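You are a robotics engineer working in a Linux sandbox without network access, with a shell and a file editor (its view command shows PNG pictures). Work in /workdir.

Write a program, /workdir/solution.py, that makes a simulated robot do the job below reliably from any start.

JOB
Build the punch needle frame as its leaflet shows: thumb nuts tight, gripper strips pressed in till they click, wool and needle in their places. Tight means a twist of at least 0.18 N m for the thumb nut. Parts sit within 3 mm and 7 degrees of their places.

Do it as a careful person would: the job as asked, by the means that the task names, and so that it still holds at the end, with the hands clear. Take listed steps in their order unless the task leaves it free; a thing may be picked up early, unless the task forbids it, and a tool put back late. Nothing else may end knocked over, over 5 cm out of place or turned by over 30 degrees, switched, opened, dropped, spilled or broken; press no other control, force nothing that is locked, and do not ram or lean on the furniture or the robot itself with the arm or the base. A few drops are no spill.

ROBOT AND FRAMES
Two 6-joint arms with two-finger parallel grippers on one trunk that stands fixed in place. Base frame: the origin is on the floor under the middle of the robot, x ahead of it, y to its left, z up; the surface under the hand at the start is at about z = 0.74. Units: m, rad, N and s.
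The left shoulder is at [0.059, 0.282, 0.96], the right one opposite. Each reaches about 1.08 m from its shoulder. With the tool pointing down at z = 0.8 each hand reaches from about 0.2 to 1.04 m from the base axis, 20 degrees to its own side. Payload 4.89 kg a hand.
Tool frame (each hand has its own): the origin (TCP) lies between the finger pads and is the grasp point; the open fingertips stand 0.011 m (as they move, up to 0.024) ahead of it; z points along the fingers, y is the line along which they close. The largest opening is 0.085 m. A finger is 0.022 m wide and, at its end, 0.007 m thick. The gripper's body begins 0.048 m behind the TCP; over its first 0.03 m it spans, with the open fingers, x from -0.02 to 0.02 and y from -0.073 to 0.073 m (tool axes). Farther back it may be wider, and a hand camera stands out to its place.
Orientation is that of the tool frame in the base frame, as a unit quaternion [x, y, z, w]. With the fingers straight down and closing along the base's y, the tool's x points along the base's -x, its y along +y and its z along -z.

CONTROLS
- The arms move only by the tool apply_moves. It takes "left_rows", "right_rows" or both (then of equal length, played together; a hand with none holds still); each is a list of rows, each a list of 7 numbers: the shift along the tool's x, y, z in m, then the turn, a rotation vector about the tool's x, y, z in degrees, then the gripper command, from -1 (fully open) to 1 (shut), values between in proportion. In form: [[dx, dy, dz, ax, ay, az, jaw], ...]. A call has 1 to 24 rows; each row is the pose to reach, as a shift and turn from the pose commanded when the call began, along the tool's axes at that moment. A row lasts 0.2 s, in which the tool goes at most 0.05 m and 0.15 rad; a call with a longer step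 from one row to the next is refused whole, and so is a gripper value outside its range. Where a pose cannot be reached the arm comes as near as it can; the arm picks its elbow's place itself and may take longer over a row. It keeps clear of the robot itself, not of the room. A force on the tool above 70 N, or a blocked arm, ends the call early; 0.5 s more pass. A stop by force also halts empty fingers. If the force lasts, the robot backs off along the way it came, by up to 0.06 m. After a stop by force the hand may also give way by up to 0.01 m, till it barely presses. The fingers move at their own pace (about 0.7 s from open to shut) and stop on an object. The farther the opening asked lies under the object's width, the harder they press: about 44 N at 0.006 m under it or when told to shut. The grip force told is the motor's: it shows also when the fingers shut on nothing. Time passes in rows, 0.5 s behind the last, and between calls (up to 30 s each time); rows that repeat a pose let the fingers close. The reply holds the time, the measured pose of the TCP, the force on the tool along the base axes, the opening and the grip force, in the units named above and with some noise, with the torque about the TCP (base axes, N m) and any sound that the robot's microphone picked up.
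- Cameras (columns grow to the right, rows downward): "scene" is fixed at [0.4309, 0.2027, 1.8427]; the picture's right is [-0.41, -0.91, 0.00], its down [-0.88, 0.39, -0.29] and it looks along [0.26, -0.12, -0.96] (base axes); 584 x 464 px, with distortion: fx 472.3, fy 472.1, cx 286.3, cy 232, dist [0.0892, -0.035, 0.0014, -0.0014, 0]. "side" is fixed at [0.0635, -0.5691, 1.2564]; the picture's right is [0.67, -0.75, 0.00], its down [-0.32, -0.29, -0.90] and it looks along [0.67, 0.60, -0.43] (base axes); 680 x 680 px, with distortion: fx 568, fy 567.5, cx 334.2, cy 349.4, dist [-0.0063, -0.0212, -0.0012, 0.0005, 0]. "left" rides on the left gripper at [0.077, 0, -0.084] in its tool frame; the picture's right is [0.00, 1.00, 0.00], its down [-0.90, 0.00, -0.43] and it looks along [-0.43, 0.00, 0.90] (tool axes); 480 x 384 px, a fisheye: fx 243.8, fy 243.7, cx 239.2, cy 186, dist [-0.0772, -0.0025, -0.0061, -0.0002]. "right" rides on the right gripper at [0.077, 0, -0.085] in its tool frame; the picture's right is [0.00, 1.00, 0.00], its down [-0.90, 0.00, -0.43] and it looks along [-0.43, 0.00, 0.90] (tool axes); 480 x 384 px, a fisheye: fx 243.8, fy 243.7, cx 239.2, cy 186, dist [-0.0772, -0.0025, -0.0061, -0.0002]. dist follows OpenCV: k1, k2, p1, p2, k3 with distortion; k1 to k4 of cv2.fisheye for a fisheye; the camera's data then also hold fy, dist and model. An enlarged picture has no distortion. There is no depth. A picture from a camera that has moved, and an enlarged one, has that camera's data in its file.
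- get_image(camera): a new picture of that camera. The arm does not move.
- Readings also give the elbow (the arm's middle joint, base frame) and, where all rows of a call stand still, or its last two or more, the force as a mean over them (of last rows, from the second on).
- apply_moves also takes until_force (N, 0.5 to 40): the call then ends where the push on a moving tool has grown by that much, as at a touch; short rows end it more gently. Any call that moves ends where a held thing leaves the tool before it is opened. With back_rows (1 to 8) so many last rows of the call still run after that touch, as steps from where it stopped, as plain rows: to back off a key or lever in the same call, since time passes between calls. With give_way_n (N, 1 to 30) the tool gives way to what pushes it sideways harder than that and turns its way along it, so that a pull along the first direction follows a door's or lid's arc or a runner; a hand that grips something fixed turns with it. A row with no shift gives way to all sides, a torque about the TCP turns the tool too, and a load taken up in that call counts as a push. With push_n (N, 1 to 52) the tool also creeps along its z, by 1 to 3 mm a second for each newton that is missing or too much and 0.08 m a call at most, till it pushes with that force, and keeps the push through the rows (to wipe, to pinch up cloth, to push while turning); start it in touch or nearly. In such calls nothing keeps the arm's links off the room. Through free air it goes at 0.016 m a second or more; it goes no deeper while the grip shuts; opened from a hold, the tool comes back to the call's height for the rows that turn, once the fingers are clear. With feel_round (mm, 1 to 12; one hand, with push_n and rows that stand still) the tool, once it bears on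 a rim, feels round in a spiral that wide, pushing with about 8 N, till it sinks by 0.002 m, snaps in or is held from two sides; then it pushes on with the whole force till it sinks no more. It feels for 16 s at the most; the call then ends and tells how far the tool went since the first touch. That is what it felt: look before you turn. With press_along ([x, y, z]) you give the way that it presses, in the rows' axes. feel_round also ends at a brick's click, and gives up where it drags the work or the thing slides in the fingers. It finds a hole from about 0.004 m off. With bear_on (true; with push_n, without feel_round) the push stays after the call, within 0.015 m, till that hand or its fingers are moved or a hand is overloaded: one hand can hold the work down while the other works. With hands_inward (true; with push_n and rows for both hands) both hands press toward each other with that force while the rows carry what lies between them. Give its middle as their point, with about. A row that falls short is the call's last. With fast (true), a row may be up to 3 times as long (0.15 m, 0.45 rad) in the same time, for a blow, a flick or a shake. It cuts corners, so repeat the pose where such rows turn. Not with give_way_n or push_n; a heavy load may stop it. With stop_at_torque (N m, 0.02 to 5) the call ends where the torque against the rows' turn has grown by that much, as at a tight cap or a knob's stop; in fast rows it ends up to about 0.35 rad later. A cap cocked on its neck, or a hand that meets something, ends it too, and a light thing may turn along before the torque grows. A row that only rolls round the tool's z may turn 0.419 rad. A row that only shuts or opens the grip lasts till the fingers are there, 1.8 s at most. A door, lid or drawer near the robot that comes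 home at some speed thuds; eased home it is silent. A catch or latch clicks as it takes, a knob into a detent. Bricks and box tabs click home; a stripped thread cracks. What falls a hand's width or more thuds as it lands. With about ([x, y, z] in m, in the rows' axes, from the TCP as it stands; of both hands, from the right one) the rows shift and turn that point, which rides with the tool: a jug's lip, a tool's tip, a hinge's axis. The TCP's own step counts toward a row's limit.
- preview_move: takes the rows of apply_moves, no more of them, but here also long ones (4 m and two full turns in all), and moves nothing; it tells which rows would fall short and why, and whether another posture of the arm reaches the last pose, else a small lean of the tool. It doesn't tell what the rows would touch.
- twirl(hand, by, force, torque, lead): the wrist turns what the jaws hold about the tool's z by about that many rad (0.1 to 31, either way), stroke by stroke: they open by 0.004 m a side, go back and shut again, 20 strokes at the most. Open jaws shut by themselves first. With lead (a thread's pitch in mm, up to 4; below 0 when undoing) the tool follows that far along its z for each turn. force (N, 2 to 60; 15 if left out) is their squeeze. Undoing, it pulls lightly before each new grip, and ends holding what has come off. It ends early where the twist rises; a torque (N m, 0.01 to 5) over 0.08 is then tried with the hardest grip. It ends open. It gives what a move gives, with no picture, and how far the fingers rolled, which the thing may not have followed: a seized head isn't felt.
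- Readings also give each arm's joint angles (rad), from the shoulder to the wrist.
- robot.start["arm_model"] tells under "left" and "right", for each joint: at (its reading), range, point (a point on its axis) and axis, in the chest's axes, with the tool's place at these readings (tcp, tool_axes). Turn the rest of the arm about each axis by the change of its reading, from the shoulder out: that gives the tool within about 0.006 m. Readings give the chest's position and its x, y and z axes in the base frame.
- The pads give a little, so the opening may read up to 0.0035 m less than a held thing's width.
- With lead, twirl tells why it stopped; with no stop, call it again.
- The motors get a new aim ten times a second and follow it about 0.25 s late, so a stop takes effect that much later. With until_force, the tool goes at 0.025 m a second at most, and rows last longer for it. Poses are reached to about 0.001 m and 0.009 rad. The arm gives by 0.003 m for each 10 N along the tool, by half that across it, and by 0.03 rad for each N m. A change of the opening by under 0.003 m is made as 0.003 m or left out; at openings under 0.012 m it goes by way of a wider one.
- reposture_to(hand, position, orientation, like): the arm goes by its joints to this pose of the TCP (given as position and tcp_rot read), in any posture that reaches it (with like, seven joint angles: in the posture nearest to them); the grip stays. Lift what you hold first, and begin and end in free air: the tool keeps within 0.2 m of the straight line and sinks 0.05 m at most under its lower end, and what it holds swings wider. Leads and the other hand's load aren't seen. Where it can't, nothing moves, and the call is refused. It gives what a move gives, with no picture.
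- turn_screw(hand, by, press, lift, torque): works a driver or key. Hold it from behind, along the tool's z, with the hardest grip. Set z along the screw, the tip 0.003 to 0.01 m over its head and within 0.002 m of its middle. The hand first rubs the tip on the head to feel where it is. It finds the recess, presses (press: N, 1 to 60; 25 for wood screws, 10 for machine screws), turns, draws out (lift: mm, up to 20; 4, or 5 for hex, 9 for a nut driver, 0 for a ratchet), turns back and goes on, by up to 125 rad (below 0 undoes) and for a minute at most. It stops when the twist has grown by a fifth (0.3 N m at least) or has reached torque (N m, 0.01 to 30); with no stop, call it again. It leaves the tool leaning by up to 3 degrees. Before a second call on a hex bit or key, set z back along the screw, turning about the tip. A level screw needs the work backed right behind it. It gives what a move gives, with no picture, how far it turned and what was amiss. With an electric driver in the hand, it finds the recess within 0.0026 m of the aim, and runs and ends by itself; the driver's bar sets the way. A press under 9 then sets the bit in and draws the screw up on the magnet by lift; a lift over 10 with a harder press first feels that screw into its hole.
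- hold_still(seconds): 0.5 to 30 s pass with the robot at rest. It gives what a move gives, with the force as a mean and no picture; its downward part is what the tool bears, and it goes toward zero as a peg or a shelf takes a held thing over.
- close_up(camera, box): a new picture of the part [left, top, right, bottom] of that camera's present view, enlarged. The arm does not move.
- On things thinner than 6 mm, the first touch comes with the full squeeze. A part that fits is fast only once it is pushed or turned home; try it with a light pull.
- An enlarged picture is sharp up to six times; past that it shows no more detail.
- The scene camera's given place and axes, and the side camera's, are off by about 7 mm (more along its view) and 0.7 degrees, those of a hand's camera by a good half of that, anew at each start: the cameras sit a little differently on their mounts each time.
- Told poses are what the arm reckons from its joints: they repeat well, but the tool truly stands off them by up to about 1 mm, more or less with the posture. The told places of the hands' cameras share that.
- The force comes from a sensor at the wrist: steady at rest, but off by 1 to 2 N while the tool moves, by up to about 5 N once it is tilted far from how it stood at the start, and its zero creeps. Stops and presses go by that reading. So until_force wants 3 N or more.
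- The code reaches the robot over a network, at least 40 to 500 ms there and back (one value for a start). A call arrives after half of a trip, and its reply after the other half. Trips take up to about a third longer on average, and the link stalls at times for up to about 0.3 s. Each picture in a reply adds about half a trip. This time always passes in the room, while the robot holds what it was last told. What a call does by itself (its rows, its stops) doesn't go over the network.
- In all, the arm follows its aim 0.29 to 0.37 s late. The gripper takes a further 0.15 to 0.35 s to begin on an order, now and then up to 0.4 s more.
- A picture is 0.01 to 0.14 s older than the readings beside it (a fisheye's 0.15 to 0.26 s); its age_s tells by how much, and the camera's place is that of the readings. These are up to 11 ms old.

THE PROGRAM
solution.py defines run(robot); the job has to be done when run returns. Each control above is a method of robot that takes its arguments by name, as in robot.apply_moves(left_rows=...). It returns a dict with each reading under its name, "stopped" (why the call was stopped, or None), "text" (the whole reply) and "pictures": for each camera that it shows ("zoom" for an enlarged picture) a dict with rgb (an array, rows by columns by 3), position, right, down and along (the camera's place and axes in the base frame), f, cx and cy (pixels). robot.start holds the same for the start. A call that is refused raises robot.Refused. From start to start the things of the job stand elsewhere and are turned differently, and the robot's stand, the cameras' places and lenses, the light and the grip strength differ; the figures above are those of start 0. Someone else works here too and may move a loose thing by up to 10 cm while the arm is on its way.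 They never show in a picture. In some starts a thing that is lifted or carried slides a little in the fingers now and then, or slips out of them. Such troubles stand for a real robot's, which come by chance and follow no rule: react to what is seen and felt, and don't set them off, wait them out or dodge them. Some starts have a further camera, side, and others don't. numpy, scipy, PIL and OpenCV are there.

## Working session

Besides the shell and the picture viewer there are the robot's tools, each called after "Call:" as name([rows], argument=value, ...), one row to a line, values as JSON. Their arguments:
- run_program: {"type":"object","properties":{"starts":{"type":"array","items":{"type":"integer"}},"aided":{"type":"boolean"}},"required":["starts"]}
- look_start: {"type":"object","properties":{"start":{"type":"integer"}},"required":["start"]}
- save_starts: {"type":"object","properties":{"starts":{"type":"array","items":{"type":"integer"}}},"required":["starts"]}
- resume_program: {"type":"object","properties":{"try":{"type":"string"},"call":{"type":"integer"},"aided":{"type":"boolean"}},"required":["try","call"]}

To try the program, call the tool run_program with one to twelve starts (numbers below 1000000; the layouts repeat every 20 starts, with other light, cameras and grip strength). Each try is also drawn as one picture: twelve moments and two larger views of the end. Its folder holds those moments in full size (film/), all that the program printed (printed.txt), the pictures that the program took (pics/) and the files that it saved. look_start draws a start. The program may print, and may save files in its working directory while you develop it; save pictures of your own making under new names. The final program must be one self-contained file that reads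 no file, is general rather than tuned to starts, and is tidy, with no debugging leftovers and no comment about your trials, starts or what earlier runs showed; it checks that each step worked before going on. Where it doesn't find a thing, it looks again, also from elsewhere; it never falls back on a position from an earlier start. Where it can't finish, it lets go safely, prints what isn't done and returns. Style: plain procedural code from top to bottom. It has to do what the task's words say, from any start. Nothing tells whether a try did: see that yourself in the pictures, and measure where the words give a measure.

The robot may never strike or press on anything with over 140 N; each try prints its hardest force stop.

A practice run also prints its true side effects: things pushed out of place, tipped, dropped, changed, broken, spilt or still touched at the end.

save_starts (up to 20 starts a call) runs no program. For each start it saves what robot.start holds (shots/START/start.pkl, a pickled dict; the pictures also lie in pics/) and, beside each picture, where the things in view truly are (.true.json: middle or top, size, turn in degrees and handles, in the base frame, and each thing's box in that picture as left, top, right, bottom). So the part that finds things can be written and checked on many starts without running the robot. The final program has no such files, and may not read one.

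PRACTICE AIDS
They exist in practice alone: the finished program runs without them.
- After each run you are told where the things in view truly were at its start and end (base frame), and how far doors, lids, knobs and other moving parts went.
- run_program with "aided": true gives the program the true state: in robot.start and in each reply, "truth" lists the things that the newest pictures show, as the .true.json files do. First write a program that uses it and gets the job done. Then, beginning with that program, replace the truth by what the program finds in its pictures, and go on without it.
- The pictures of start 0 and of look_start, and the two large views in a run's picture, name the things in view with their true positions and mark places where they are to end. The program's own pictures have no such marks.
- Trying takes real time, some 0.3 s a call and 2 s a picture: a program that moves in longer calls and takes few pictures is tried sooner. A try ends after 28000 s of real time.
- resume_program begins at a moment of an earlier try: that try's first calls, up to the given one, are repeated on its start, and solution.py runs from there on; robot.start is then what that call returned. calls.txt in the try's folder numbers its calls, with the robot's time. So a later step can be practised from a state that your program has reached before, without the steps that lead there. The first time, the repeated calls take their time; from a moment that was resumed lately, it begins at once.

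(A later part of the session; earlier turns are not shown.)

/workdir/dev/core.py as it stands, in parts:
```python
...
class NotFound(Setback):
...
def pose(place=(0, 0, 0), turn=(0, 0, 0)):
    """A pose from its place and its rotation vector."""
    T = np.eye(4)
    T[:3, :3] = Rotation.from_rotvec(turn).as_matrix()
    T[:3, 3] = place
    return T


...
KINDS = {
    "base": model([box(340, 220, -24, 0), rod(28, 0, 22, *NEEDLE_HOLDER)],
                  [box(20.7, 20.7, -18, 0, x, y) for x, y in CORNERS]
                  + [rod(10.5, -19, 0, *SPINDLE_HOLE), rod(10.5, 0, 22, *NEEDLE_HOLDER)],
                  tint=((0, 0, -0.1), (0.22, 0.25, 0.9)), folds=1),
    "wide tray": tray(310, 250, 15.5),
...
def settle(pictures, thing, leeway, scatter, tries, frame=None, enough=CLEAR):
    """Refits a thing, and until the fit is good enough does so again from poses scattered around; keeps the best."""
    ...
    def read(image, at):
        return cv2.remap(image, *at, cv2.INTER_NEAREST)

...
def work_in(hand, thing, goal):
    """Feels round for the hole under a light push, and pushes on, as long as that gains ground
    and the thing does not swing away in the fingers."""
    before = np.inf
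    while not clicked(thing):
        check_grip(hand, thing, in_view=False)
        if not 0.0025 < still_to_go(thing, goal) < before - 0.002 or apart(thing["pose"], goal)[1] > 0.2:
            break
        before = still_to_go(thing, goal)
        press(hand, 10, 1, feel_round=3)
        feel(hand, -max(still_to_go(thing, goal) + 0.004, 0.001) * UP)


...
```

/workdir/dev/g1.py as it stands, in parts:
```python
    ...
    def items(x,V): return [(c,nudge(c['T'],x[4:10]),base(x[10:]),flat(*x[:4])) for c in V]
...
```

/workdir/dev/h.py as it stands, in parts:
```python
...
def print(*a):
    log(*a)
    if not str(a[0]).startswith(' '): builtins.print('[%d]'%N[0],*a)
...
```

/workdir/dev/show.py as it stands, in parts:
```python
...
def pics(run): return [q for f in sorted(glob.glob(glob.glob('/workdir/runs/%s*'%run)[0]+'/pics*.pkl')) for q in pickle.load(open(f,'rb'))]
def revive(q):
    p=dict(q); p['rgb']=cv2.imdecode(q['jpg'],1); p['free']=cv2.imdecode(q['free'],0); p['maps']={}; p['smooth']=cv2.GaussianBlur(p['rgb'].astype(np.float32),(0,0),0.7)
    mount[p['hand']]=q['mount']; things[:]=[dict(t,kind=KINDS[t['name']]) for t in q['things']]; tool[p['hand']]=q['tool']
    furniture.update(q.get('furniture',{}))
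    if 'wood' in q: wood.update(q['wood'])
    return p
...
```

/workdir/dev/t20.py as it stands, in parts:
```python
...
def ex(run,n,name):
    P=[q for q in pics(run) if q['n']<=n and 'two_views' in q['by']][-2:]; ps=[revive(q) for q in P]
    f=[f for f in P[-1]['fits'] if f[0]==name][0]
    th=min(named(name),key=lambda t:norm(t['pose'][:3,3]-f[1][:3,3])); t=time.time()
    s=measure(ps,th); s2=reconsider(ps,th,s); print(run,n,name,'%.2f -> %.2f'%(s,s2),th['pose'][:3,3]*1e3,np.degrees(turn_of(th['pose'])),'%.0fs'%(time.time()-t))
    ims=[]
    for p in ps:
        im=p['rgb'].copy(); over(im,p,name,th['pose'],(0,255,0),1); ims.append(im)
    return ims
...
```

```bash
cd /workdir; cut_() { sed '/======== development harness/,$d' $1; }; diff <(cut_ runs/029_start124/solution.py) <(cut_ runs/037_start153/solution.py) | head -520
```

```text
20a21,24
> class NotFound(Setback):
>     """A search of the whole table was in vain."""
> 
> 
227c231
<     "spindle": model([rod(10, 0, 85)], tint=((0.08, 0.02, -0.95), (0.1, 0.16, 0.55)), folds=12, tumbles=TOPPLED),
---
>     "spindle": model([rod(10, 0, 85)], tint=((0.03, 0.14, -0.95), (0.13, 0.22, 0.55)), folds=12, tumbles=TOPPLED),
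248a253
> furniture = {"table": (box(4000, 4000, -100, 0)[None], flat(0, 0, TABLE))}  # and the leaflet, once it is found
299a305,309
> def at_rest(left_out=None):
>     """The things that are not held, as blocks with their poses."""
>     return [(t["kind"]["solids"], t["pose"]) for t in things if not t["hand"] and t is not left_out]
> 
> 
301,305c311
<     """The table, the leaflet that leans behind the base, and the things that are not held."""
<     bodies = [(box(4000, 4000, -100, 0)[None], flat(0, 0, TABLE)), *more]
<     for base in named("base"):
<         bodies.append((box(560, 20, 0, 320, y=10)[None], base["pose"] @ pose((0, 0.13, -0.024), (-0.47, 0, 0))))
<     return pack(bodies + [(t["kind"]["solids"], t["pose"]) for t in things if not t["hand"] and t is not left_out])
---
>     return pack([*furniture.values(), *at_rest(left_out), *more])
324c330
<     middle, axes, half, is_round = pack([(t["kind"]["solids"], t["pose"]) for t in things if not t["hand"]])
---
>     middle, axes, half, is_round = pack(at_rest())
333c339
<     packed, ground = near(obstacles(), middle, kind["size"]), floor_at(points)
---
>     packed, ground = near(pack(at_rest()), middle, kind["size"]), floor_at(points)
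346a353,358
> def may_be_pushed_aside(other, name):
>     """Whether a known thing is a loose part that cannot be mistaken for one of that name, by its colour."""
>     unlike = norm((other["kind"]["tint"] - KINDS[name]["tint"])[0, :2]) > 0.4
>     return unlike and other["name"] in LOOSE_PARTS and other["seat"] is None
> 
> 
350,351c362,365
<     return all(max(sunk_in(thing, t), sunk_in(t, thing)) < 0.2 for t in things
<                if t is not thing and not (in_socket and t["name"] == "rack"))
---
>     others = [t for t in things if t is not thing and not (in_socket and t["name"] == "rack")]
>     return (distances(pack(furniture.values()), middle_of(thing)[None]).min() > -0.003
>             and all(max(sunk_in(thing, t), sunk_in(t, thing)) < 0.2 for t in others
>                     if not may_be_pushed_aside(t, thing["name"])))
362c376
< GIVE = 0.0003  # how far the arm yields to each newton
---
> GIVE = 0.00045  # how far the arm yields to each newton
364c378
< link, readings = {}, {}  # the robot and its cameras' data; its latest readings
---
> link, readings = {}, {}  # the robot, its cameras' data and the kept overview; its latest readings
511a526,527
>         set_jaws(hand, jaws[hand])  # a stop by force may merely have halted the fingers
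>     if load and not holds(hand, load):
568,579c584,593
< def ways_to(hand, goal):
<     """Ways to the goal that rise, cross and sink again: the lowest first."""
<     start, step = aim[hand], 0.022 if held_by(hand) else 0.04
<     shoulder = np.array([0.06, 0.42 * HANDS[hand], 0.96])
<     for height in np.arange(min(start[2, 3], goal[2, 3]), 1.25, 0.02):
<         for inward in (0, 0.03, 0.08):
<             tops = []
<             for T in (start, goal):
<                 rise = max(height - T[2, 3], 0)
<                 back = unit((shoulder - T[:3, 3]) * [1, 1, 0]) * min(inward, rise)
<                 tops.append(shifted(T, rise * UP + back))
<             yield slide(start, tops[0], 0.75 * step), glide(hand, *tops, step), slide(tops[1], goal, 0.75 * step)
---
> def climbs(hand, T, height, step):
>     """Ways from a pose up to that height: straight, drawing in toward the shoulder as a stretched arm must,
>     or stepping out from under something first."""
>     rise, inward = max(height - T[2, 3], 0), unit(([0.06, 0.42 * HANDS[hand], 0] - T[:3, 3]) * [1, 1, 0])
>     bends = [(min(straight, rise) * UP, min(back, rise) * inward)
>              for straight, back in ((0, 0), (0, 0.03), (0, 0.08), (0.03, 0.04), (0.07, 0.04), (0.03, 0.1), (0.07, 0.1))]
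>     bends += [(size * np.array([np.cos(a), np.sin(a), 0]),) * 2 for size in (0.04, 0.09) for a in COMPASS]
>     for to_knee, aside in bends:
>         knee, top = shifted(T, to_knee), shifted(T, rise * UP + aside)
>         yield [T, *slide(T, knee, 0.75 * step), *slide(knee, top, 0.75 * step)]
589c603,604
<     """Takes the hand, with its load, to the goal by a way that is clear and within reach."""
---
>     """Takes the hand, with its load, to the goal by the lowest way that is clear and within reach:
>     it rises, crosses and sinks again."""
591a607
>     start, step = aim[hand], 0.022 if held_by(hand) else 0.04
593,605c609,626
<     at_ends = [clearance(packed, T, balls, 0.012) - 0.002 for T in (aim[hand], goal)]
<     for up, across, down in ways_to(hand, goal):
<         way = np.array([aim[hand], *up, *across, *down])
<         spare, roll, _, joints = posture(hand, way)
<         if spare.min() < min(spare[0], 0) or np.abs(np.diff(roll)).max() > 1:
<             continue
<         if arm_clearance(packed, joints).min() < 0:
<             continue
<         stages = (([up[-1], *across], 0.012), ([aim[hand], *up], at_ends[0]), ([across[-1], *down], at_ends[1]))
<         if all(clearance(packed, T, balls, needed) >= needed for poses, needed in stages
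<                for a, b in zip(poses, poses[1:]) for T in slide(a, b, 0.014)):
<             moving = [b for a, b in zip(way, way[1:]) if sum(apart(a, b)) > 1e-6]
<             return follow(hand, moving or [goal])
---
>     ends = [(T, clearance(packed, T, balls, 0.012)) for T in (start, goal)]
>     least_spare = min(posture(hand, start[None])[0][0], 0)
> 
>     def is_free(way, needed):
>         spare, roll, _, joints = posture(hand, np.array(way))
>         return (spare.min() >= least_spare and np.abs(np.diff(roll)).max() < 1
>                 and arm_clearance(packed, joints).min() >= 0
>                 and all(clearance(packed, T, balls, needed) >= needed
>                         for a, b in zip(way, way[1:]) for T in slide(a, b, 0.014)))
> 
>     for margin, height in itertools.product((0.012, 0.007), np.arange(min(start[2, 3], goal[2, 3]), 1.25, 0.02)):
>         ups, downs = ([*itertools.islice((way for way in climbs(hand, T, height, step)
>                                           if is_free(way, min(gap, margin) - 0.002)), 2)] for T, gap in ends)
>         for up, down in itertools.product(ups, downs):
>             across = glide(hand, up[-1], down[-1], step)
>             if is_free([up[-1], *across], margin):
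>                 way = [*up, *across, *down[::-1]]
>                 return follow(hand, [b for a, b in zip(way, way[1:]) if sum(apart(a, b)) > 1e-6] or [goal])
746c767
< def likeness(rgb, hand, kind):
---
> def likeness(rgb, hand, kind, lenience=1.0):
749,750c770,771
<     glare = np.interp(rgb[..., :1], (240, 253), (1, 1.8))
<     return np.exp(-(((tints(rgb) - wood[hand] - tint) / spread / glare) ** 2).sum(-1) ** 2 / 8)
---
>     spread = spread * lenience * np.interp(rgb[..., :1], (240, 253), (1, 1.8))
>     return np.exp(-(((tints(rgb) - wood[hand] - tint) / spread) ** 2).sum(-1) ** 2 / 8)
826c847,848
<     An upset thing may lie on any side, and on top of others; a long one may lean on them."""
---
>     An upset thing may lie on any side, and on top of others; a long one may lean on them.
>     In a narrow search for it, colours that are somewhat off will do."""
831c853,854
<     alike = np.float32(likeness(small, picture["hand"], kind)) * free
---
>     somewhat = 0.6 * likeness(small, picture["hand"], kind, 1.8) * (upset and radius < 0.15)
>     alike = np.float32(np.maximum(likeness(small, picture["hand"], kind), somewhat)) * free
833a857
>     spots = spots[distances(pack(furniture.values()), spots + 0.01 * UP).min(0) > 0]
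886c910
<             if all(sunk_in(dict(kind=kind, pose=T), other) < 0.35 for other in named(*HOLDS)):
---
>             if all(may_be_pushed_aside(t, name) or sunk_in(dict(kind=kind, pose=T), t) < 0.35 for t in named(*HOLDS)):
1128a1153,1161
> def examine_around(thing):
>     """Measures anew the loose parts that a thing which has gone astray may have pushed."""
>     hull = put(thing["pose"], thing["kind"]["hull"])
>     for other in named(*LOOSE_PARTS):
>         gap = distances(other["kind"]["own"], put(inv(other["pose"]), hull)).min()
>         if other is not thing and other["seat"] is None and gap < 0.01 and not (examine(other) and has_room(other)):
>             lose(other)
> 
> 
1142a1176,1200
> def overview():
>     """The fixed camera's picture of the table, with both hands out of the way."""
>     for hand in HANDS:
>         with suppress(Setback):
>             park(hand)
>     height, width = link["cameras"]["scene"]["rgb"].shape[:2]
>     shot = call("close_up", camera="scene", box=[0, 0, width, height])["pictures"]["zoom"]
>     return dict(shot, smooth=cv2.GaussianBlur(np.float32(shot["rgb"]), (0, 0), 1))
> 
> 
> def changes():
>     """The likeliest places where something has turned up on the table since the overview that was kept."""
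>     before, now = link["overview"], overview()
>     differs = np.uint8(norm(now["smooth"] - before["smooth"], axis=2) > 15)
>     count, blots, _, centres = cv2.connectedComponentsWithStats(cv2.dilate(differs, np.ones((5, 5))))
>     detail = [norm(np.gradient(shot["smooth"], axis=(0, 1)), axis=(0, 3)) for shot in (before, now)]
>     gained = np.bincount(blots.ravel(), (detail[1] - detail[0]).ravel())
>     rays = np.c_[(centres - [now["cx"], now["cy"]]) / now["f"], np.ones(count)]
>     rays = rays @ [now["right"], now["down"], now["along"]]
>     points = now["position"] + rays / rays[:, 2:] * (TABLE + 0.02 - now["position"][2])
>     on_table = (np.abs(points - named("base")[0]["pose"][:3, 3])[:, :2] < (0.33, 0.75)).all(1)
>     on_table &= ~hidden(pack(hand_bodies("left") + hand_bodies("right")), points, now["position"], -0.02)
>     return [points[k] for k in np.argsort(-gained) if k > 0 and gained[k] > 150 and on_table[k]][:3]
> 
> 
1144,1146c1202,1205
<     """Searches for such a thing near the hint, or all over the table, from two sides. A find that is not clear
<     counts only if no better one turns up. None if there is none."""
<     centre, finds = named("base")[0]["pose"][:3, 3], []
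---
>     """Searches for such a thing from two sides: where something has turned up, then near the hint or all over
>     the table. A find that is not clear counts only if no better one is made. None if there is none."""
>     centre, size, finds = named("base")[0]["pose"][:3, 3], KINDS[name]["size"], []
>     signs = sorted(changes(), key=lambda sign: norm(sign - hint))
1149,1156c1208,1221
<     for yaw, point in itertools.product((0, 1.5), points):
<         with suppress(Setback):
<             picture = look(nearer_hand(point), point, 0.38, 0.21, flat(0, 0, 0, yaw) @ DOWN)
<             thing = spot([(picture, point, 0.19)], name, upset=True)
<             if thing and examine(thing):
<                 forget(thing)
<                 finds += [dict(thing, stray=thing["quality"] < 0.85)] * has_room(thing)
<         if finds and finds[-1]["quality"] > CLEAR:
---
>     narrow = 0.05 + size / 3
>     for places, distance, radius in ((signs, 0.27 + size / 2, narrow), (points, 0.38, 0.19)):
>         for yaw, point in itertools.product((0, 1.5), places):
>             with suppress(Setback):
>                 picture = look(nearer_hand(point), point, distance, 0.55 * distance, flat(0, 0, 0, yaw) @ DOWN)
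>                 thing = spot([(picture, point, radius)], name, upset=True)
>                 if thing and examine(thing):
>                     forget(thing)
>                     backed = any(norm((middle_of(thing) - sign)[:2]) < narrow for sign in signs)
>                     merit = thing["quality"] + 0.2 * backed
>                     finds += [dict(thing, merit=merit, stray=merit < 0.85)] * has_room(thing)
>             if finds and finds[-1]["quality"] > CLEAR:
>                 break
>         if any(thing["merit"] > CLEAR for thing in finds):
1158,1159c1223,1248
<     things.extend(sorted(finds, key=lambda thing: thing["quality"])[-1:])
<     return things[-1] if finds else None
---
>     if not finds:
>         return None
>     found = max(finds, key=lambda thing: thing["merit"])
>     things.append(found)
>     examine_around(found)
>     return found
> 
> 
> def lean_leaflet(foot, width):
>     """Takes the leaflet to lean back from that pose on the table."""
>     furniture["leaflet"] = box(width, 200, 0, 320, y=100)[None], foot @ pose(turn=(-0.47, 0, 0))
> 
> 
> def find_leaflet(base):
>     """Finds the leaflet's foot behind the base, as the clearest step from mat to paper that is of its length."""
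>     point, feet = put(base["pose"], (0, 0.17, -0.024)), []
>     picture = look(nearer_hand(point), point, 0.45, 0.3)
>     across_foot = grid(np.arange(-32, 33) / 100, (-0.003, 0.003), [0])
>     for y, yaw in grid(np.arange(0.13, 0.24, 0.002), np.arange(-0.2, 0.2, 0.01)):
>         foot = base["pose"] @ flat(0, y, -0.024, yaw)
>         grey = sample(picture["smooth"], pixels(picture, put(inv(eye_of(picture)) @ foot, across_foot)))[0].mean(1)
>         steps = np.convolve(np.clip(grey[1::2] - grey[::2], 0, 50), np.ones(42) / 42, "valid")
>         feet.append((steps.max(), foot @ flat((steps.argmax() - 11.5) / 100, -0.007, 0)))
>     step, foot = max(feet, key=lambda pair: pair[0])
>     if step > 30:
>         lean_leaflet(foot, 480)
1169a1259
>             lean_leaflet(base["pose"] @ flat(0, 0.13, -0.024), 560)
1175a1266
>                 del furniture["leaflet"]
1327,1329c1418,1422
< def can_share(first, first_width, second, second_width):
<     """Whether a second hand can come in, hold on and let the first one go."""
<     if first[:3, 2] @ second[:3, 2] > 0.26:
---
> @lru_cache(maxsize=None)
> def can_share(name, first, second):
>     """Whether a second hand can come in, hold on and let the first one go; the grasps are given by number."""
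>     poses, widths, _ = grasps_of(name)
>     if poses[first, :3, 2] @ poses[second, :3, 2] > 0.26:
1331,1333c1424,1426
<     blocks = pack([(gripper(first_width + extra), first) for extra in (0, 0.012)])
<     return all(clearance(blocks, second @ pose((0, 0, -back)), gripper_balls(second_width + extra), 0.003) >= 0.003
<                for back, extra in ((0, 0), (0, 0.012), (0.02, 0.012), (0.04, 0.012)))
---
>     blocks = pack([(gripper(widths[first] + extra), poses[first]) for extra in (0, 0.012)])
>     return all(clearance(blocks, poses[second] @ pose((0, 0, -back)), gripper_balls(widths[second] + extra), 0.003)
>                >= 0.003 for back, extra in ((0, 0), (0, 0.012), (0.02, 0.012), (0.04, 0.012)))
1336,1345c1429,1442
< def route(thing, goal, depth, passing=False, picks=None):
<     """The cheapest way to take a thing to the goal, in one hand or passing it to the other; or None."""
<     poses, widths, flaws = grasps_of(thing["name"])
<     picks = picks or {hand: rate_grasps(hand, thing, thing["pose"], 0.05) for hand in HANDS}
<     puts = {hand: rate_grasps(hand, thing, goal, hover(depth) + 0.005)[0] + flaws for hand in HANDS}
<     options = []
<     for hand, (costs, _) in picks.items():
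<         if passing:
<             in_line = np.abs(poses[:, :3, 2] @ poses[:, :3, 2].T)
<             totals = (costs + flaws)[:, None] + puts[OTHER[hand]] + 1 + 1.5 * in_line
---
> def station(thing, T, depth):
>     """A pose at which a thing may be taken or put down, with each hand's rating of the grasps there."""
>     return dict({hand: rate_grasps(hand, thing, T, hover(depth) + 0.005) for hand in HANDS}, pose=T, depth=depth)
> 
> 
> def route(thing, start, end, passes=0):
>     """The cheapest way to take a thing from one station to another, passing it so often from hand to hand; or None."""
>     name, (poses, widths, flaws), options = thing["name"], grasps_of(thing["name"]), []
>     in_line = 1.5 * np.abs(poses[:, :3, 2] @ poses[:, :3, 2].T) if passes else None
>     for hand in HANDS:
>         picks, puts = start[hand][0], end[OTHER[hand] if passes == 1 else hand][0] + flaws
>         if passes:
>             totals = (picks + flaws)[:, None] + puts + passes + in_line * (passes == 1)
>             options += [(totals[i, j], hand, [i, j]) for i, j in zip(*np.nonzero(totals < np.inf))]
1347,1354c1444,1455
<             totals = np.where(np.eye(len(costs)), costs + puts[hand], np.inf)
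<         options += [(totals[i, j], hand, i, j) for i, j in zip(*np.nonzero(totals < np.inf))]
<     for cost, hand, i, j in sorted(options)[:4000]:
<         if not passing or (can_share(poses[i], widths[i], poses[j], widths[j])
<                            and meeting(hand, thing, poses[i], poses[j]) is not None):
<             twin, opening = picks[hand][1][i]
<             return dict(cost=cost, hand=hand, twin=twin, opening=opening, grasp=poses[i], width=widths[i],
<                         second=(poses[j], widths[j]) if passing else None, goal=goal, depth=depth)
---
>             options += [(picks[i] + puts[i], hand, [i]) for i in np.flatnonzero(picks + puts < np.inf)]
>     options = sorted(options)[:4000]
>     if passes == 2:
>         options = sorted((cost + flaws[k] + in_line[i, k] + in_line[k, j], hand, [i, k, j])
>                          for cost, hand, (i, j) in options[:100] for k in range(len(poses)))
>     shared = (option for option in options if all(can_share(name, *pair) for pair in zip(option[2], option[2][1:])))
>     for cost, hand, chain in itertools.islice(shared, 150):
>         if all(meeting(giver, thing, poses[a], poses[b]) is not None
>                for giver, a, b in zip((hand, OTHER[hand]), chain, chain[1:])):
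>             twin, opening = start[hand][1][chain[0]]
>             return dict(cost=cost, hand=hand, twin=twin, opening=opening, goal=end["pose"], depth=end["depth"],
>                         holds=[(poses[k], widths[k]) for k in chain])
1357a1459,1467
> def cost_of(way):
>     return way["cost"] if way else np.inf
> 
> 
> def steady_rests(thing):
>     """The ways in which a thing can be left on a floor: a slender one only lying."""
>     return thing["kind"]["rests"][1 if thing["name"] in dict(SOCKETS) else 0:]
> 
> 
1366c1476
<     rest = kind["rests"][1 if thing["name"] in ("leg", "spindle", "needle") else 0] if rest is None else rest
---
>     rest = steady_rests(thing)[0] if rest is None else rest
1375c1485
<     balls = kind["balls"]
---
>     balls, given = kind["balls"], []
1377,1379c1487,1491
<         if clearance(packed, shifted(T, 0.02 * UP), balls, 0.018) >= 0.018 and all(
<                 clearance(pack([(t["kind"]["solids"], t["pose"])]), T, balls, 0.018) >= 0.018
<                 for t in things if t is not thing and t["name"] not in FIXTURES):
---
>         if (all(np.dot(apart(T, other), (1, 0.1)) > 0.04 for other in given)
>                 and clearance(packed, shifted(T, 0.02 * UP), balls, 0.018) >= 0.018
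>                 and all(clearance(pack([(t["kind"]["solids"], t["pose"])]), T, balls, 0.018) >= 0.018
>                         for t in things if t is not thing and t["name"] not in FIXTURES)):
>             given.append(T)
1382a1495,1508
> def detour(thing, start, end):
>     """The first carry of the cheapest chain of them, over resting places where a thing lies on any side; or None."""
>     rests = [flat(0, 0, 0, yaw) @ rest for rest in steady_rests(thing) for yaw in (0, np.pi)]
>     stops = [station(thing, *place) for rest in rests for place in itertools.islice(resting_places(thing, rest), 4)]
>     between = np.array([[cost_of(route(thing, a, b)) + 0.6 for b in stops] for a in stops])
>     for passes in (0, 1) * bool(stops):
>         onward = np.array([cost_of(route(thing, stop, end, passes)) for stop in stops])
>         onward = np.minimum(onward, (between + onward).min(1))
>         ways = [(route(thing, start, stop), cost) for stop, cost in zip(stops, onward) if cost < np.inf]
>         if any(way for way, _ in ways):
>             return min(ways, key=lambda pair: cost_of(pair[0]) + pair[1])[0]
>     return None
> 
> 
1384,1387c1510,1513
<     """The next carry that gets a thing to the goal: straight there, by way of a resting place
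<     that both hands reach, or from hand to hand; failing these, one that brings it nearer. None if there is none."""
<     picks = {hand: rate_grasps(hand, thing, thing["pose"], 0.05) for hand in HANDS}
<     if all(costs.min() == np.inf for costs, _ in picks.values()):
---
>     """The next carry that gets a thing to the goal: straight there, by way of a resting place that both hands
>     reach, or from hand to hand; failing these, by a longer way. None if there is none."""
>     start, end = station(thing, thing["pose"], 0.025), station(thing, goal, DEPTHS[thing["name"]])
>     if all(start[hand][0].min() == np.inf for hand in HANDS):
1389,1395c1515,1520
<     depth = DEPTHS[thing["name"]]
<     ways = [route(thing, goal, depth, picks=picks)]
<     for passing in (False, True):
<         if passing and not any(ways):
<             ways.append(route(thing, goal, depth, True, picks))
<         for place, place_depth in itertools.islice(resting_places(thing), 4):
<             if any(way and way["cost"] < 1.6 for way in ways) or (passing and any(ways)):
---
>     ways = [route(thing, start, end)]
>     for passes in (0, 1):
>         if passes and not any(ways):
>             ways.append(route(thing, start, end, passes))
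>         for place in itertools.islice(resting_places(thing), 4):
>             if min(map(cost_of, ways)) < (np.inf if passes else 1.6):
1397,1401c1522,1525
<             first = route(thing, place, place_depth, passing, picks)
<             before, thing["pose"] = thing["pose"], place
<             then = first and route(thing, goal, depth)
<             thing["pose"] = before
<             if then:
---
>             stop = station(thing, *place)
>             then = route(thing, stop, end)
>             first = then and route(thing, start, stop, passes)
>             if first:
1403,1407c1527
<     for rest in thing["kind"]["rests"] * (not any(ways)):
<         for place, place_depth in itertools.islice(resting_places(thing, rest), 4):
<             if norm(place[:2, 3] - MID_TABLE) < norm(middle_of(thing)[:2] - MID_TABLE) - 0.05:
<                 ways.append(route(thing, place, place_depth, picks=picks))
<     return min(filter(None, ways), key=lambda way: way["cost"], default=None)
---
>     return min(ways, key=cost_of) or detour(thing, start, end) or route(thing, start, end, 2)
1417c1537
<         point[2] = hull[norm((hull - point)[:, :2], axis=1) < 0.015, 2].max()
---
>         point[2] = hull[norm((hull - point)[:, :2], axis=1) < 0.015, 2].max(initial=TABLE)
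1433,1437c1553,1555
< def plan_slide(thing):
<     """For a thing that the fingers cannot get around: the hand, its pose on the thing, and the shift
<     that slides it to where they can. None if there is no such way."""
<     start, packed, balls = thing["pose"], obstacles(thing), thing["kind"]["balls"]
<     front = min(put(t["pose"], t["kind"]["hull"])[:, 0].min() for t in named(*FIXTURES))
---
> def slides(thing):
>     """Ways to slide a thing, each as its first shift and its whole shift: straight ones, the short ones first,
>     then those that lead along a side of the base and round the corner."""
1440,1445c1558,1582
<     shifts = grid(*[np.unique([-size, size]) / 1000 for size in sizes]) @ axes
<     ways = []
<     for shift in sorted(shifts, key=norm)[1:]:
<         path, middle = slide(start, shifted(start, shift), 0.005), middle_of(thing) + shift
<         if (middle[0] < front or np.ptp(floor_at(np.array([middle, middle - shift])))
<                 or any(clearance(packed, shifted(T, 0.003 * UP), balls, 0) < -0.0005 for T in path)):
---
>     for shift in sorted(grid(*[np.unique([-size, size]) / 1000 for size in sizes]) @ axes, key=norm)[1:]:
>         yield shift, shift
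>     sides = named("base")[0]["pose"][:3, :2].T
>     for far, aside in grid((0.1, -0.1, 0.15, -0.15, 0.2, -0.2), (0.014, -0.014, 0.02, -0.02, 0.03, -0.03)):
>         for along, across in (sides, sides[::-1]):
>             yield far * along, far * along + aside * across
> 
> 
> def plan_slide(thing):
>     """For a thing that the fingers cannot get around well: the hand, its pose on the thing, and the shift
>     that slides it toward where they can. None if there is no such way."""
>     start, packed = thing["pose"], near(obstacles(thing), middle_of(thing), 0.4)
> 
>     def gaps(T):
>         return distances(packed, put(shifted(T, 0.003 * UP), thing["kind"]["hull"])).min(1)
> 
>     def grip_cost(T):
>         return min(rate_grasps(hand, thing, T, 0.05)[0].min() for hand in HANDS)
> 
>     front = min(put(t["pose"], t["kind"]["hull"])[:, 0].min() for t in named(*FIXTURES))
>     ways, least_gaps, present_cost = [], np.minimum(gaps(start), 0) - 0.0005, grip_cost(start)
>     for first, whole in slides(thing):
>         corner, end, middle = shifted(start, first), shifted(start, whole), middle_of(thing) + whole
>         if (middle[0] < front or np.ptp(floor_at(np.array([middle, middle - whole])))
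>                 or any((gaps(T) < least_gaps).any() for T in slide(start, corner, 0.005) + slide(corner, end, 0.005))):
1447,1448c1584,1585
<         cost = min(rate_grasps(hand, thing, path[-1], 0.05)[0].min() for hand in HANDS)
<         finger = cost < np.inf and finger_on(thing, shift)
---
>         cost = grip_cost(end)
>         finger = cost < present_cost - 0.2 and finger_on(thing, first)
1450c1587
<             ways.append((cost + 3 * norm(shift), (*finger, shift)))
---
>             ways.append((cost + 3 * norm(whole), (*finger, first)))
1461c1598
<     others = [(t["kind"]["solids"], t["pose"]) for t in things if not is_over(holder, middle_of(t))]
---
>     others = [furniture["leaflet"]] + [(t["kind"]["solids"], t["pose"]) for t in named(*FIXTURES) if t is not holder]
1491c1628,1629
<         fits.append((measure([picture], thing, HELD, pads) - 0.08 * len(fits), thing["pose"]))
---
>         doubt = 0.06 * len(fits) + 2.5 * apart(thing["pose"], before)[0]
>         fits.append((measure([picture], thing, HELD, pads) - doubt, thing["pose"]))
1502c1640
<     hand, grasp = way["hand"], way["grasp"]
---
>     hand, (grasp, width) = way["hand"], way["holds"][0]
1515c1653
<         close_on(hand, thing, grasp, way["width"])
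---
>         close_on(hand, thing, grasp, width)
1535a1674,1675
>     if thing["stray"] and thing["quality"] < CLEAR and thing["trouble"] < 2:
>         raise Setback(f"what looks like a {thing['name']} cannot be taken")
1764,1765c1904,1905
<     if way["second"]:
<         pass_over(way["hand"], thing, *way["second"])
---
>     for grasp, width in way["holds"][1:]:
>         pass_over(thing["hand"], thing, grasp, width)
1770,1772c1910,1915
<     """Puts a held thing back, or on a free place; failing that, sets it down there just as it is held."""
<     thing["ideal"], places = None, list(itertools.islice(resting_places(thing), 8))
<     for place, depth in [(thing["origin"], max(DEPTHS[thing["name"]], SETTING_DOWN)), *places]:
---
>     """Puts a held thing back, or on a free place; failing that, sets it down just as it is held,
>     where a tray or the base is clearest."""
>     thing["ideal"], places = None, [(thing["origin"], max(DEPTHS[thing["name"]], SETTING_DOWN))]
>     for rest in [None, *steady_rests(thing)[1:]]:
>         places += itertools.islice(resting_places(thing, rest), 8)
>     for place, depth in places:
1776c1919,1923
<     for place, _ in places[::-1]:
---
>     spots = grid(np.arange(0.3, 1, 0.03), np.arange(-0.7, 0.7, 0.03), [TABLE])
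>     spots = spots[floor_at(spots) > TABLE]
>     for spot_below in spots[np.argsort(top_at(spots, 0.03 + thing["kind"]["size"] / 2))]:
>         lowest = put(thing["pose"], thing["kind"]["hull"])[:, 2].min()
>         above = shifted(aim[hand], spot_below + 0.12 * UP - [*middle_of(thing)[:2], lowest])
1778,1784c1925,1929
<             if held_by(hand):
<                 travel(hand, shifted(aim[hand], place[:3, 3] + 0.1 * UP - middle_of(thing)))
<                 break
<     if held_by(hand):
<         feel(hand, (TABLE - middle_of(thing)[2]) * UP)
<         lose(thing)
<         let_go(hand, thing["width"] + 0.012, 0.03 * UP)
---
>             if held_by(hand) and posture(hand, np.array([above, shifted(above, -0.12 * UP)]))[0].min() > 0.01:
>                 travel(hand, above)
>                 feel(hand, -0.125 * UP)
>                 lose(thing)
```

```bash
cd /workdir; cat > /tmp/clk2.py <<'EOF'
import re,glob,collections
out=collections.defaultdict(list)
for f in sorted(glob.glob('/workdir/runs/0[23]*/log.txt')):
    L=open(f).read().split('\n'); cur=None
    for l in L:
        m=re.match(r'\[(\d+)\] == \d+ (.*)',l)
        if m: cur=dict(name=m[2],touch=[],n=m[1],pr=[],low='',host='') if 'strip' in m[2] else None; continue
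        if not cur: continue
        if '  lower ' in l: cur['low']=l.split('strip')[1].split()[0]
        m=re.search(r'check_host \w+ rail (\S+)',l)
        if m: cur['host']=m[1]
        m=re.search(r"until_force': 5.0\} p \[(.*?)\].* w 0\.0 ",l)
        if m: cur['touch'].append([float(x) for x in m[1].split()])
        m=re.search(r"push_n': (\d+)\} p \[(.*?)\]",l)
        if m: cur['pr'].append(float(m[2].split()[2]))
        if 'snap' in l or ('Setback' in l and 'click' in l):
            if cur['touch'] and cur['pr']: out[f[14:17]].append('%s%s:%.1f/%s'%('!' if 'Setback' in l else '',cur['name'][0],cur['touch'][0][2]-cur['pr'][-1 if 'snap' in l else 0],cur['host'][1:]))
            cur=None
for k,v in out.items(): print(k,' '.join(v))
EOF
python3 /tmp/clk2.py
```

```text
021 l:1.6/ l:1.6/ s:1.6/ s:1.6/ l:1.8/ l:1.9/ s:1.7/ !s:0.5/ s:1.7/ l:1.9/ s:1.6/ l:1.6/ l:1.6/ l:1.8/ s:1.6/ s:1.6/ l:1.9/ l:1.4/ s:1.3/ s:1.4/ l:1.8/ s:1.5/ s:2.4/ l:1.8/ s:1.5/ s:1.5/
025 l:2.0/ l:1.6/ s:1.4/ s:1.8/ l:4.8/ l:1.5/ s:1.7/ s:1.7/ l:1.6/ s:1.6/ s:1.4/ l:1.7/ l:1.5/ s:1.6/ s:2.0/
026 l:1.7/ l:1.5/ s:1.8/ l:1.8/ l:1.7/ s:1.4/ s:1.7/ l:1.7/ l:2.0/ s:1.6/ l:1.5/ l:1.6/ s:1.7/ l:1.5/ s:1.5/ s:1.7/ l:1.6/ l:1.9/ s:1.7/ s:1.4/ l:1.6/ l:1.7/ s:1.5/ s:1.3/ l:1.6/ l:1.4/ s:1.6/ s:1.5/ l:3.1/ l:1.8/ s:1.7/ l:1.5/ s:1.6/ s:1.5/ l:1.7/ l:1.7/ s:1.6/ s:1.6/ l:1.6/ l:1.5/ s:1.5/ s:1.7/
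028 l:1.6/.66 l:1.9/.78 s:1.6/.71 s:1.7/.60 l:1.9/.85 l:1.5/.93 s:1.5/.85 s:1.5/.52 l:1.8/.28 l:1.6/.65 s:1.6/.47 l:1.8/.91 l:1.6/.36 s:1.7/.79 s:1.6/.81 l:1.6/.88 l:1.2/.92 s:1.3/.85 s:1.4/.87 l:1.4/.89 l:4.3/.64 s:1.6/.88 s:2.0/.45 l:1.7/.88 l:1.5/.98 s:2.0/.93 s:1.6/.87 l:1.7/.96 s:1.8/.68 s:1.9/.84 l:1.4/.37 l:1.9/.83 s:1.9/.88 l:1.8/.92 l:1.5/.96 s:1.8/.61 s:2.0/.77 l:1.6/.79 s:1.6/.59 s:1.7/.73
029 l:2.7/.42 l:1.5/.80 s:1.6/.67 l:2.9/.90 l:1.9/.98 s:1.9/.60 s:1.7/.60 l:1.5/.64 l:1.8/.98 s:1.6/.68 s:1.5/.84 l:1.7/.86 l:1.6/.90 s:1.7/.67 s:1.6/.94 l:1.7/.79 l:1.9/.31 s:1.8/.87 s:1.8/.87 l:1.8/.72 l:1.5/.69 s:1.8/.61 s:2.0/.89 l:1.7/.86 s:1.8/.90 l:5.9/.78 l:1.6/.96 s:1.6/.94 s:1.7/.77 l:1.4/.76 l:1.5/.62 s:1.2/.85 s:1.3/.83 l:1.7/.94 l:1.4/.97 s:1.9/.84 s:1.4/.85 l:1.9/.55 l:1.5/.41 s:2.0/.96 s:2.1/.91
033 l:1.7/.89 s:1.4/.85 s:1.6/.48 l:1.5/.77 l:1.9/.98 s:1.9/.88 l:1.5/.92 l:1.8/.90 s:1.5/.78 s:1.6/.90 l:1.5/.29 l:1.7/.78 s:1.9/.91 s:1.7/.85 l:1.5/.86 s:2.0/.60 l:2.6/.87
037 !l:0.4/.43 !l:0.5/ !l:1.0/.31 l:1.5/.93 s:1.6/.80 !l:0.6/.38 !l:0.8/ !l:0.4/.31 l:1.6/.34 l:1.4/.87 l:1.7/.95 s:1.5/.93 s:1.8/.87 l:1.6/.65 !l:0.6/.54 !l:0.9/.29 l:1.6/.36 s:1.4/.47 s:1.4/.51 l:2.1/ l:1.8/.96 s:1.4/.66 s:1.6/.65 l:2.0/.60 s:1.7/.90 s:1.7/.76 l:1.6/.37 l:1.5/.40 s:1.5/.44 !l:0.8/.36 l:1.8/.36 l:1.5/.90 s:1.5/.88 l:1.5/.79 l:1.6/.71 s:1.4/.93 !s:0.4/.31 s:1.5/.31 !l:0.8/.37 !l:1.1/.45 l:1.8/.41 l:1.9/.97 s:1.8/.67 s:1.7/.93 l:2.7/.92 l:1.6/.56 !s:0.6/.89 s:1.7/.87 s:1.2/.39 l:1.7/.88 l:1.7/.95 s:1.8/.74 s:1.7/.86
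```

```bash
cd /workdir/dev; cat show.py | head -60; ls | tr '\n' ' '
```

```text
#!/usr/bin/env python3
"""show.py run n1 n2 ... : pictures of these calls with the best (green) and first (magenta) fits; -r raw; -a all things"""
import sys,glob,pickle; sys.path.insert(0,'/workdir/dev')
from core import *
import core
def pics(run): return [q for f in sorted(glob.glob(glob.glob('/workdir/runs/%s*'%run)[0]+'/pics*.pkl')) for q in pickle.load(open(f,'rb'))]
def revive(q):
    p=dict(q); p['rgb']=cv2.imdecode(q['jpg'],1); p['free']=cv2.imdecode(q['free'],0); p['maps']={}; p['smooth']=cv2.GaussianBlur(p['rgb'].astype(np.float32),(0,0),0.7)
    mount[p['hand']]=q['mount']; things[:]=[dict(t,kind=KINDS[t['name']]) for t in q['things']]; tool[p['hand']]=q['tool']
    furniture.update(q.get('furniture',{}))
    if 'wood' in q: wood.update(q['wood'])
    return p
def over(im,p,name,T,col,s):
    S=inv(eye_of(p))@T; e=outline(KINDS[name],inv(S)[:3,3]); at=pixels(p,put(S,e[:,:3]))
    for x,y in at:
        if abs(x)<2000 and abs(y)<2000: cv2.circle(im,(int((x+.5)*s),int((y+.5)*s)),1,col,-1)
def sheet(ims,cols,f='/tmp/s.png'):
    h=max(i.shape[0] for i in ims); w=max(i.shape[1] for i in ims); ims=[cv2.copyMakeBorder(i,0,h-i.shape[0],0,w-i.shape[1],0) for i in ims]
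    while len(ims)%cols: ims.append(0*ims[0])
    cv2.imwrite(f,np.vstack([np.hstack(ims[i:i+cols]) for i in range(0,len(ims),cols)])[:,:,::-1])
if __name__=='__main__':
    P=pics(sys.argv[1]); ims=[]; ns=[int(a) for a in sys.argv[2:] if a.isdigit()]; s=1 if len(ns)>2 else 1.4
    for n in ns:
        q=min(P,key=lambda q:abs(q['n']-n)); p=revive(q); im=cv2.resize(p['rgb'],None,fx=s,fy=s)
        if '-a' in sys.argv:
            for t in things: over(im,p,t['name'],t['pose'],(0,255,255),s)
        if '-r' not in sys.argv:
            for name in {f[0] for f in q['fits']}-({'base'} if '-b' not in sys.argv else set()):
                F=[f for f in q['fits'] if f[0]==name]; over(im,p,name,max(F,key=lambda f:f[2])[1],(0,255,0),s)
        cv2.putText(im,'%d %s %s'%(q['n'],q['by'],' '.join('%.2f'%f[2] for f in q['fits'][:3])),(4,16),0,0.5,(255,255,0),1); ims.append(im)
    sheet(ims,min(3,len(ims)) if len(ims)!=4 else 2)
def ck(run,i):
    S=pickle.load(open(glob.glob('/workdir/runs/%s*/ck%02d.pkl'%(run,i))[0],'rb')); things[:]=[dict(t,kind=KINDS[t['name']]) for t in S['things']]
    for d,k in((mount,'mount'),(wood,'wood'),(aim,'aim'),(jaws,'jaws'),(readings,'readings')): d.update(S[k])
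    tool.update(aim); furniture.update(S.get('furniture',{})); return S
a1.py cal_left_-0.5.pkl cal_left_0.pkl cal_right_-0.5.pkl cal_right_0.pkl col.py collect.py core.py core10.py e1.py e2.py e3.py e4.py e5.py e70.py e71.py e72.py e73.py e74.py ed.py ends.py g1.py g2.py g3.py g4.py g5.py h.py last.py lib0.py mk.py ov.py show.py signs.py sv.py t1.py t2.py t20.py t21.py t22.py t23.py t24.py t25.py t26.py t3.py t30.py t31.py t32.py t33.py t34.py t35.py t36.py t37.py t38.py t39.py t4.py t40.py t41.py t42.py t43.py t44.py t45.py t46.py t47.py t48.py t5.py t50.py t51.py t52.py t6.py t60.py t61.py t61b.py t62.py t63.py t64.py t65.py t66.py t67.py t68.py t69.py t7.py t8.py t9.py tints.pkl trayviews.pkl util.py vis.py x1.py x2.py x3.py x4.py x_132.py x_drag.py x_drop.py x_prof.py 
```

```bash
cd /workdir/dev; cat > u1.py <<'EOF'
from show import *
import re
for run_ in sorted(glob.glob('/workdir/runs/037*'))[:-1]:
    r=run_.split('/')[-1]; L=open(run_+'/log.txt').read().split('\n')
    for q in pics(r):
        if not q['by'].startswith('picture_of<check_host') or not any(t['hand'] and 'strip' in t['name'] for t in q['things']): continue
        p=revive(q); name,T,s=q['fits'][-1]
        res=next(('FAIL' if 'not click' in l else 'ok' for l in L if l.startswith('[') and int(l[1:l.index(']')])>q['n'] and ('snap' in l or 'not click' in l)),'?')
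        low=next((l.split('strip')[1] for l in L if l.startswith('[') and int(l[1:l.index(']')])>q['n'] and '  lower ' in l and 'strip' in l),'?')
        seen=dict(name=name,kind=KINDS[name],pose=T,hand=None,seat=None)
        s2=settle([p],seen,(0.002,0.001,0.0004,0.003,0.003,0.005),(0.002,0.001,0,0,0,0),16,frame=T@pose(KINDS[name]['middle']),enough=0.9)
        d=(inv(T)@seen['pose'])[:3,3]*1e3*np.array([np.sign(T[:2,0].sum())]*2+[1])
        print(r[-3:],q['n'],name,'f %4d'%p['f'],'%.2f -> %.2f'%(s,s2),d.round(1),res,low,flush=True)
EOF
python3 u1.py
```

```text
153 733 long rail f  111 0.43 -> 0.91 [ 2.3  0.2 -0. ] FAIL  2.3 -> 1.9
153 846 long rail f  111 0.31 -> 0.88 [2.2 0.9 0. ] FAIL  1.7 -> 1.7
153 918 long rail f  111 0.93 -> 0.97 [0.3 0.1 0. ] ok  7.9 -> 1.5
153 982 short rail f  111 0.80 -> 0.90 [0.8 0.  0. ] ok  3.9 -> 1.4
153 1023 short rail f  201 0.74 -> 0.88 [ 0.4 -0.6 -0. ] ok  -0.1 -> -0.1
153 1111 long rail f  111 0.38 -> 0.90 [2.  0.2 0. ] FAIL  2.2 -> 2.2
153 1229 long rail f  111 0.31 -> 0.84 [2.1 1.2 0. ] FAIL  1.3 -> 1.3
153 1297 long rail f  111 0.34 -> 0.89 [1.6 0.2 0. ] ok  2.7 -> 1.2
158 693 long rail f  111 0.87 -> 0.90 [-0.3 -0.7  0. ] ok  2.8 -> 0.2
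158 732 long rail f  111 0.95 -> 0.95 [0.1 0.2 0. ] ok  0.2 -> 0.6
158 782 short rail f  111 0.93 -> 0.94 [0.7 0.1 0. ] ok  2.5 -> 2.5
158 818 short rail f  218 0.87 -> 0.88 [-0.3 -0.1 -0. ] ok  4.0 -> 0.4
159 711 long rail f  111 0.65 -> 0.84 [0.2 0.5 0. ] ok  0.6 -> 0.6
159 745 long rail f  111 0.54 -> 0.96 [1.5 0.3 0. ] FAIL  1.4 -> 1.8
159 816 long rail f  111 0.29 -> 0.95 [1.3 0.3 0. ] FAIL  1.1 -> 1.5
159 887 long rail f  111 0.36 -> 0.84 [ 2. -0.  0.] ok  2.2 -> 0.8
159 938 short rail f  111 0.47 -> 0.86 [-1.3 -0.3 -0. ] ok  -0.6 -> -0.7
159 976 short rail f  215 0.51 -> 0.82 [-0.6  0.4 -0.1] ok  3.0 -> -1.0
160 672 long rail f  111 0.85 -> 0.85 [ 0.2 -0.   0. ] ok  2.3 -> 0.6
160 722 long rail f  111 0.96 -> 0.96 [-0.5  0.   0. ] ok  2.3 -> 0.6
160 765 short rail f  254 0.66 -> 0.79 [-2.4 -0.1 -0. ] ok  4.3 -> 1.7
160 803 short rail f  206 0.65 -> 0.93 [-0.9 -0.  -0.1] ok  2.7 -> -0.7
161 718 long rail f  111 0.60 -> 0.88 [2.3 1.3 0. ] ok  4.5 -> 0.7
161 757 long rail f  111 0.69 -> 0.92 [ 1.6 -0.   0. ] ok  -0.8 -> -0.8
161 785 short rail f  208 0.90 -> 0.90 [-0.2  0.1 -0. ] ok  0.1 -> 0.1
161 822 short rail f  215 0.76 -> 0.90 [ 0.6 -0.1 -0. ] ok  4.8 -> 0.9
162 650 long rail f  111 0.37 -> 0.89 [1.6 0.  0. ] ok  6.2 -> 1.5
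162 692 long rail f  111 0.40 -> 0.98 [1.5 0.2 0. ] ok  3.2 -> 0.5
162 768 short rail f  111 0.44 -> 0.90 [ 1.5 -0.   0. ] ok  4.4 -> 0.2
162 805 short rail f  210 0.56 -> 0.90 [ 0.6 -1.3 -0.1] ok  3.3 -> -1.7
163 641 long rail f  111 0.36 -> 0.82 [ 1.3 -0.   0. ] FAIL  1.6 -> 1.6
163 710 long rail f  111 0.36 -> 0.88 [1.7 0.9 0. ] ok  6.4 -> -0.5
163 751 long rail f  111 0.90 -> 0.91 [-0.1  0.1  0. ] ok  0.4 -> 0.4
163 788 short rail f  202 0.71 -> 0.90 [ 0.2 -0.2  0. ] ok  -0.1 -> -0.1
163 829 short rail f  111 0.88 -> 0.93 [ 0.3 -0.2 -0. ] ok  2.9 -> -0.9
164 635 long rail f  111 0.79 -> 0.90 [0.2 0.9 0. ] ok  4.0 -> 1.8
164 675 long rail f  111 0.71 -> 0.95 [-1.4 -0.1  0. ] ok  4.9 -> 2.2
164 729 short rail f  111 0.93 -> 0.91 [ 0.7 -0.2  0. ] ok  2.3 -> 2.3
164 807 short rail f  202 0.29 -> 0.91 [ 1.4 -0.1 -0.1] FAIL  4.2 -> 3.1
164 819 short rail f  215 0.31 -> 0.89 [ 1.1  1.4 -0.1] FAIL  3.0 -> 1.5
164 954 short rail f  196 0.31 -> 0.91 [ 1.7 -0.  -0. ] ok  3.6 -> -1.4
173 665 long rail f  111 0.37 -> 0.64 [ 1.4 -0.1  0. ] FAIL  2.2 -> 2.2
173 737 long rail f  111 0.45 -> 0.65 [ 0.8 -0.2  0. ] FAIL  2.1 -> 2.1
173 807 long rail f  111 0.41 -> 0.64 [ 0.9 -0.1  0. ] ok  4.2 -> -0.9
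173 849 long rail f  111 0.97 -> 0.95 [-0.3  0.3  0. ] ok  -0.3 -> -0.3
173 910 short rail f  111 0.67 -> 0.80 [ 1.2 -0.2  0. ] ok  6.2 -> 0.6
173 952 short rail f  208 0.93 -> 0.92 [ 0.1  0.  -0.1] ok  2.9 -> -0.8
174 715 long rail f  111 0.92 -> 0.94 [-0.8 -0.1  0. ] ok  5.8 -> 1.4
174 757 long rail f  111 0.56 -> 0.97 [-1.   0.6  0. ] ok  5.1 -> 0.1
174 809 short rail f  139 0.89 -> 0.92 [ 0.1 -0.  -0. ] FAIL  1.7 -> 1.8
174 877 short rail f  208 0.87 -> 0.90 [ 0.2  0.  -0. ] ok  2.4 -> 2.2
174 914 short rail f  277 0.39 -> 0.91 [0.9 0.1 0.1] ok  5.3 -> 0.6
178 675 long rail f  111 0.88 -> 0.89 [ 0.2 -0.2 -0. ] ok  0.5 -> 0.5
178 713 long rail f  111 0.95 -> 0.94 [ 0.1 -0.  -0. ] ok  3.7 -> 2.2
178 765 short rail f  111 0.74 -> 0.92 [ 2.  -0.1  0. ] ok  0.8 -> 0.8
178 799 short rail f  208 0.86 -> 0.93 [ 0.4 -0.1 -0. ] ok  5.0 -> 0.6
```

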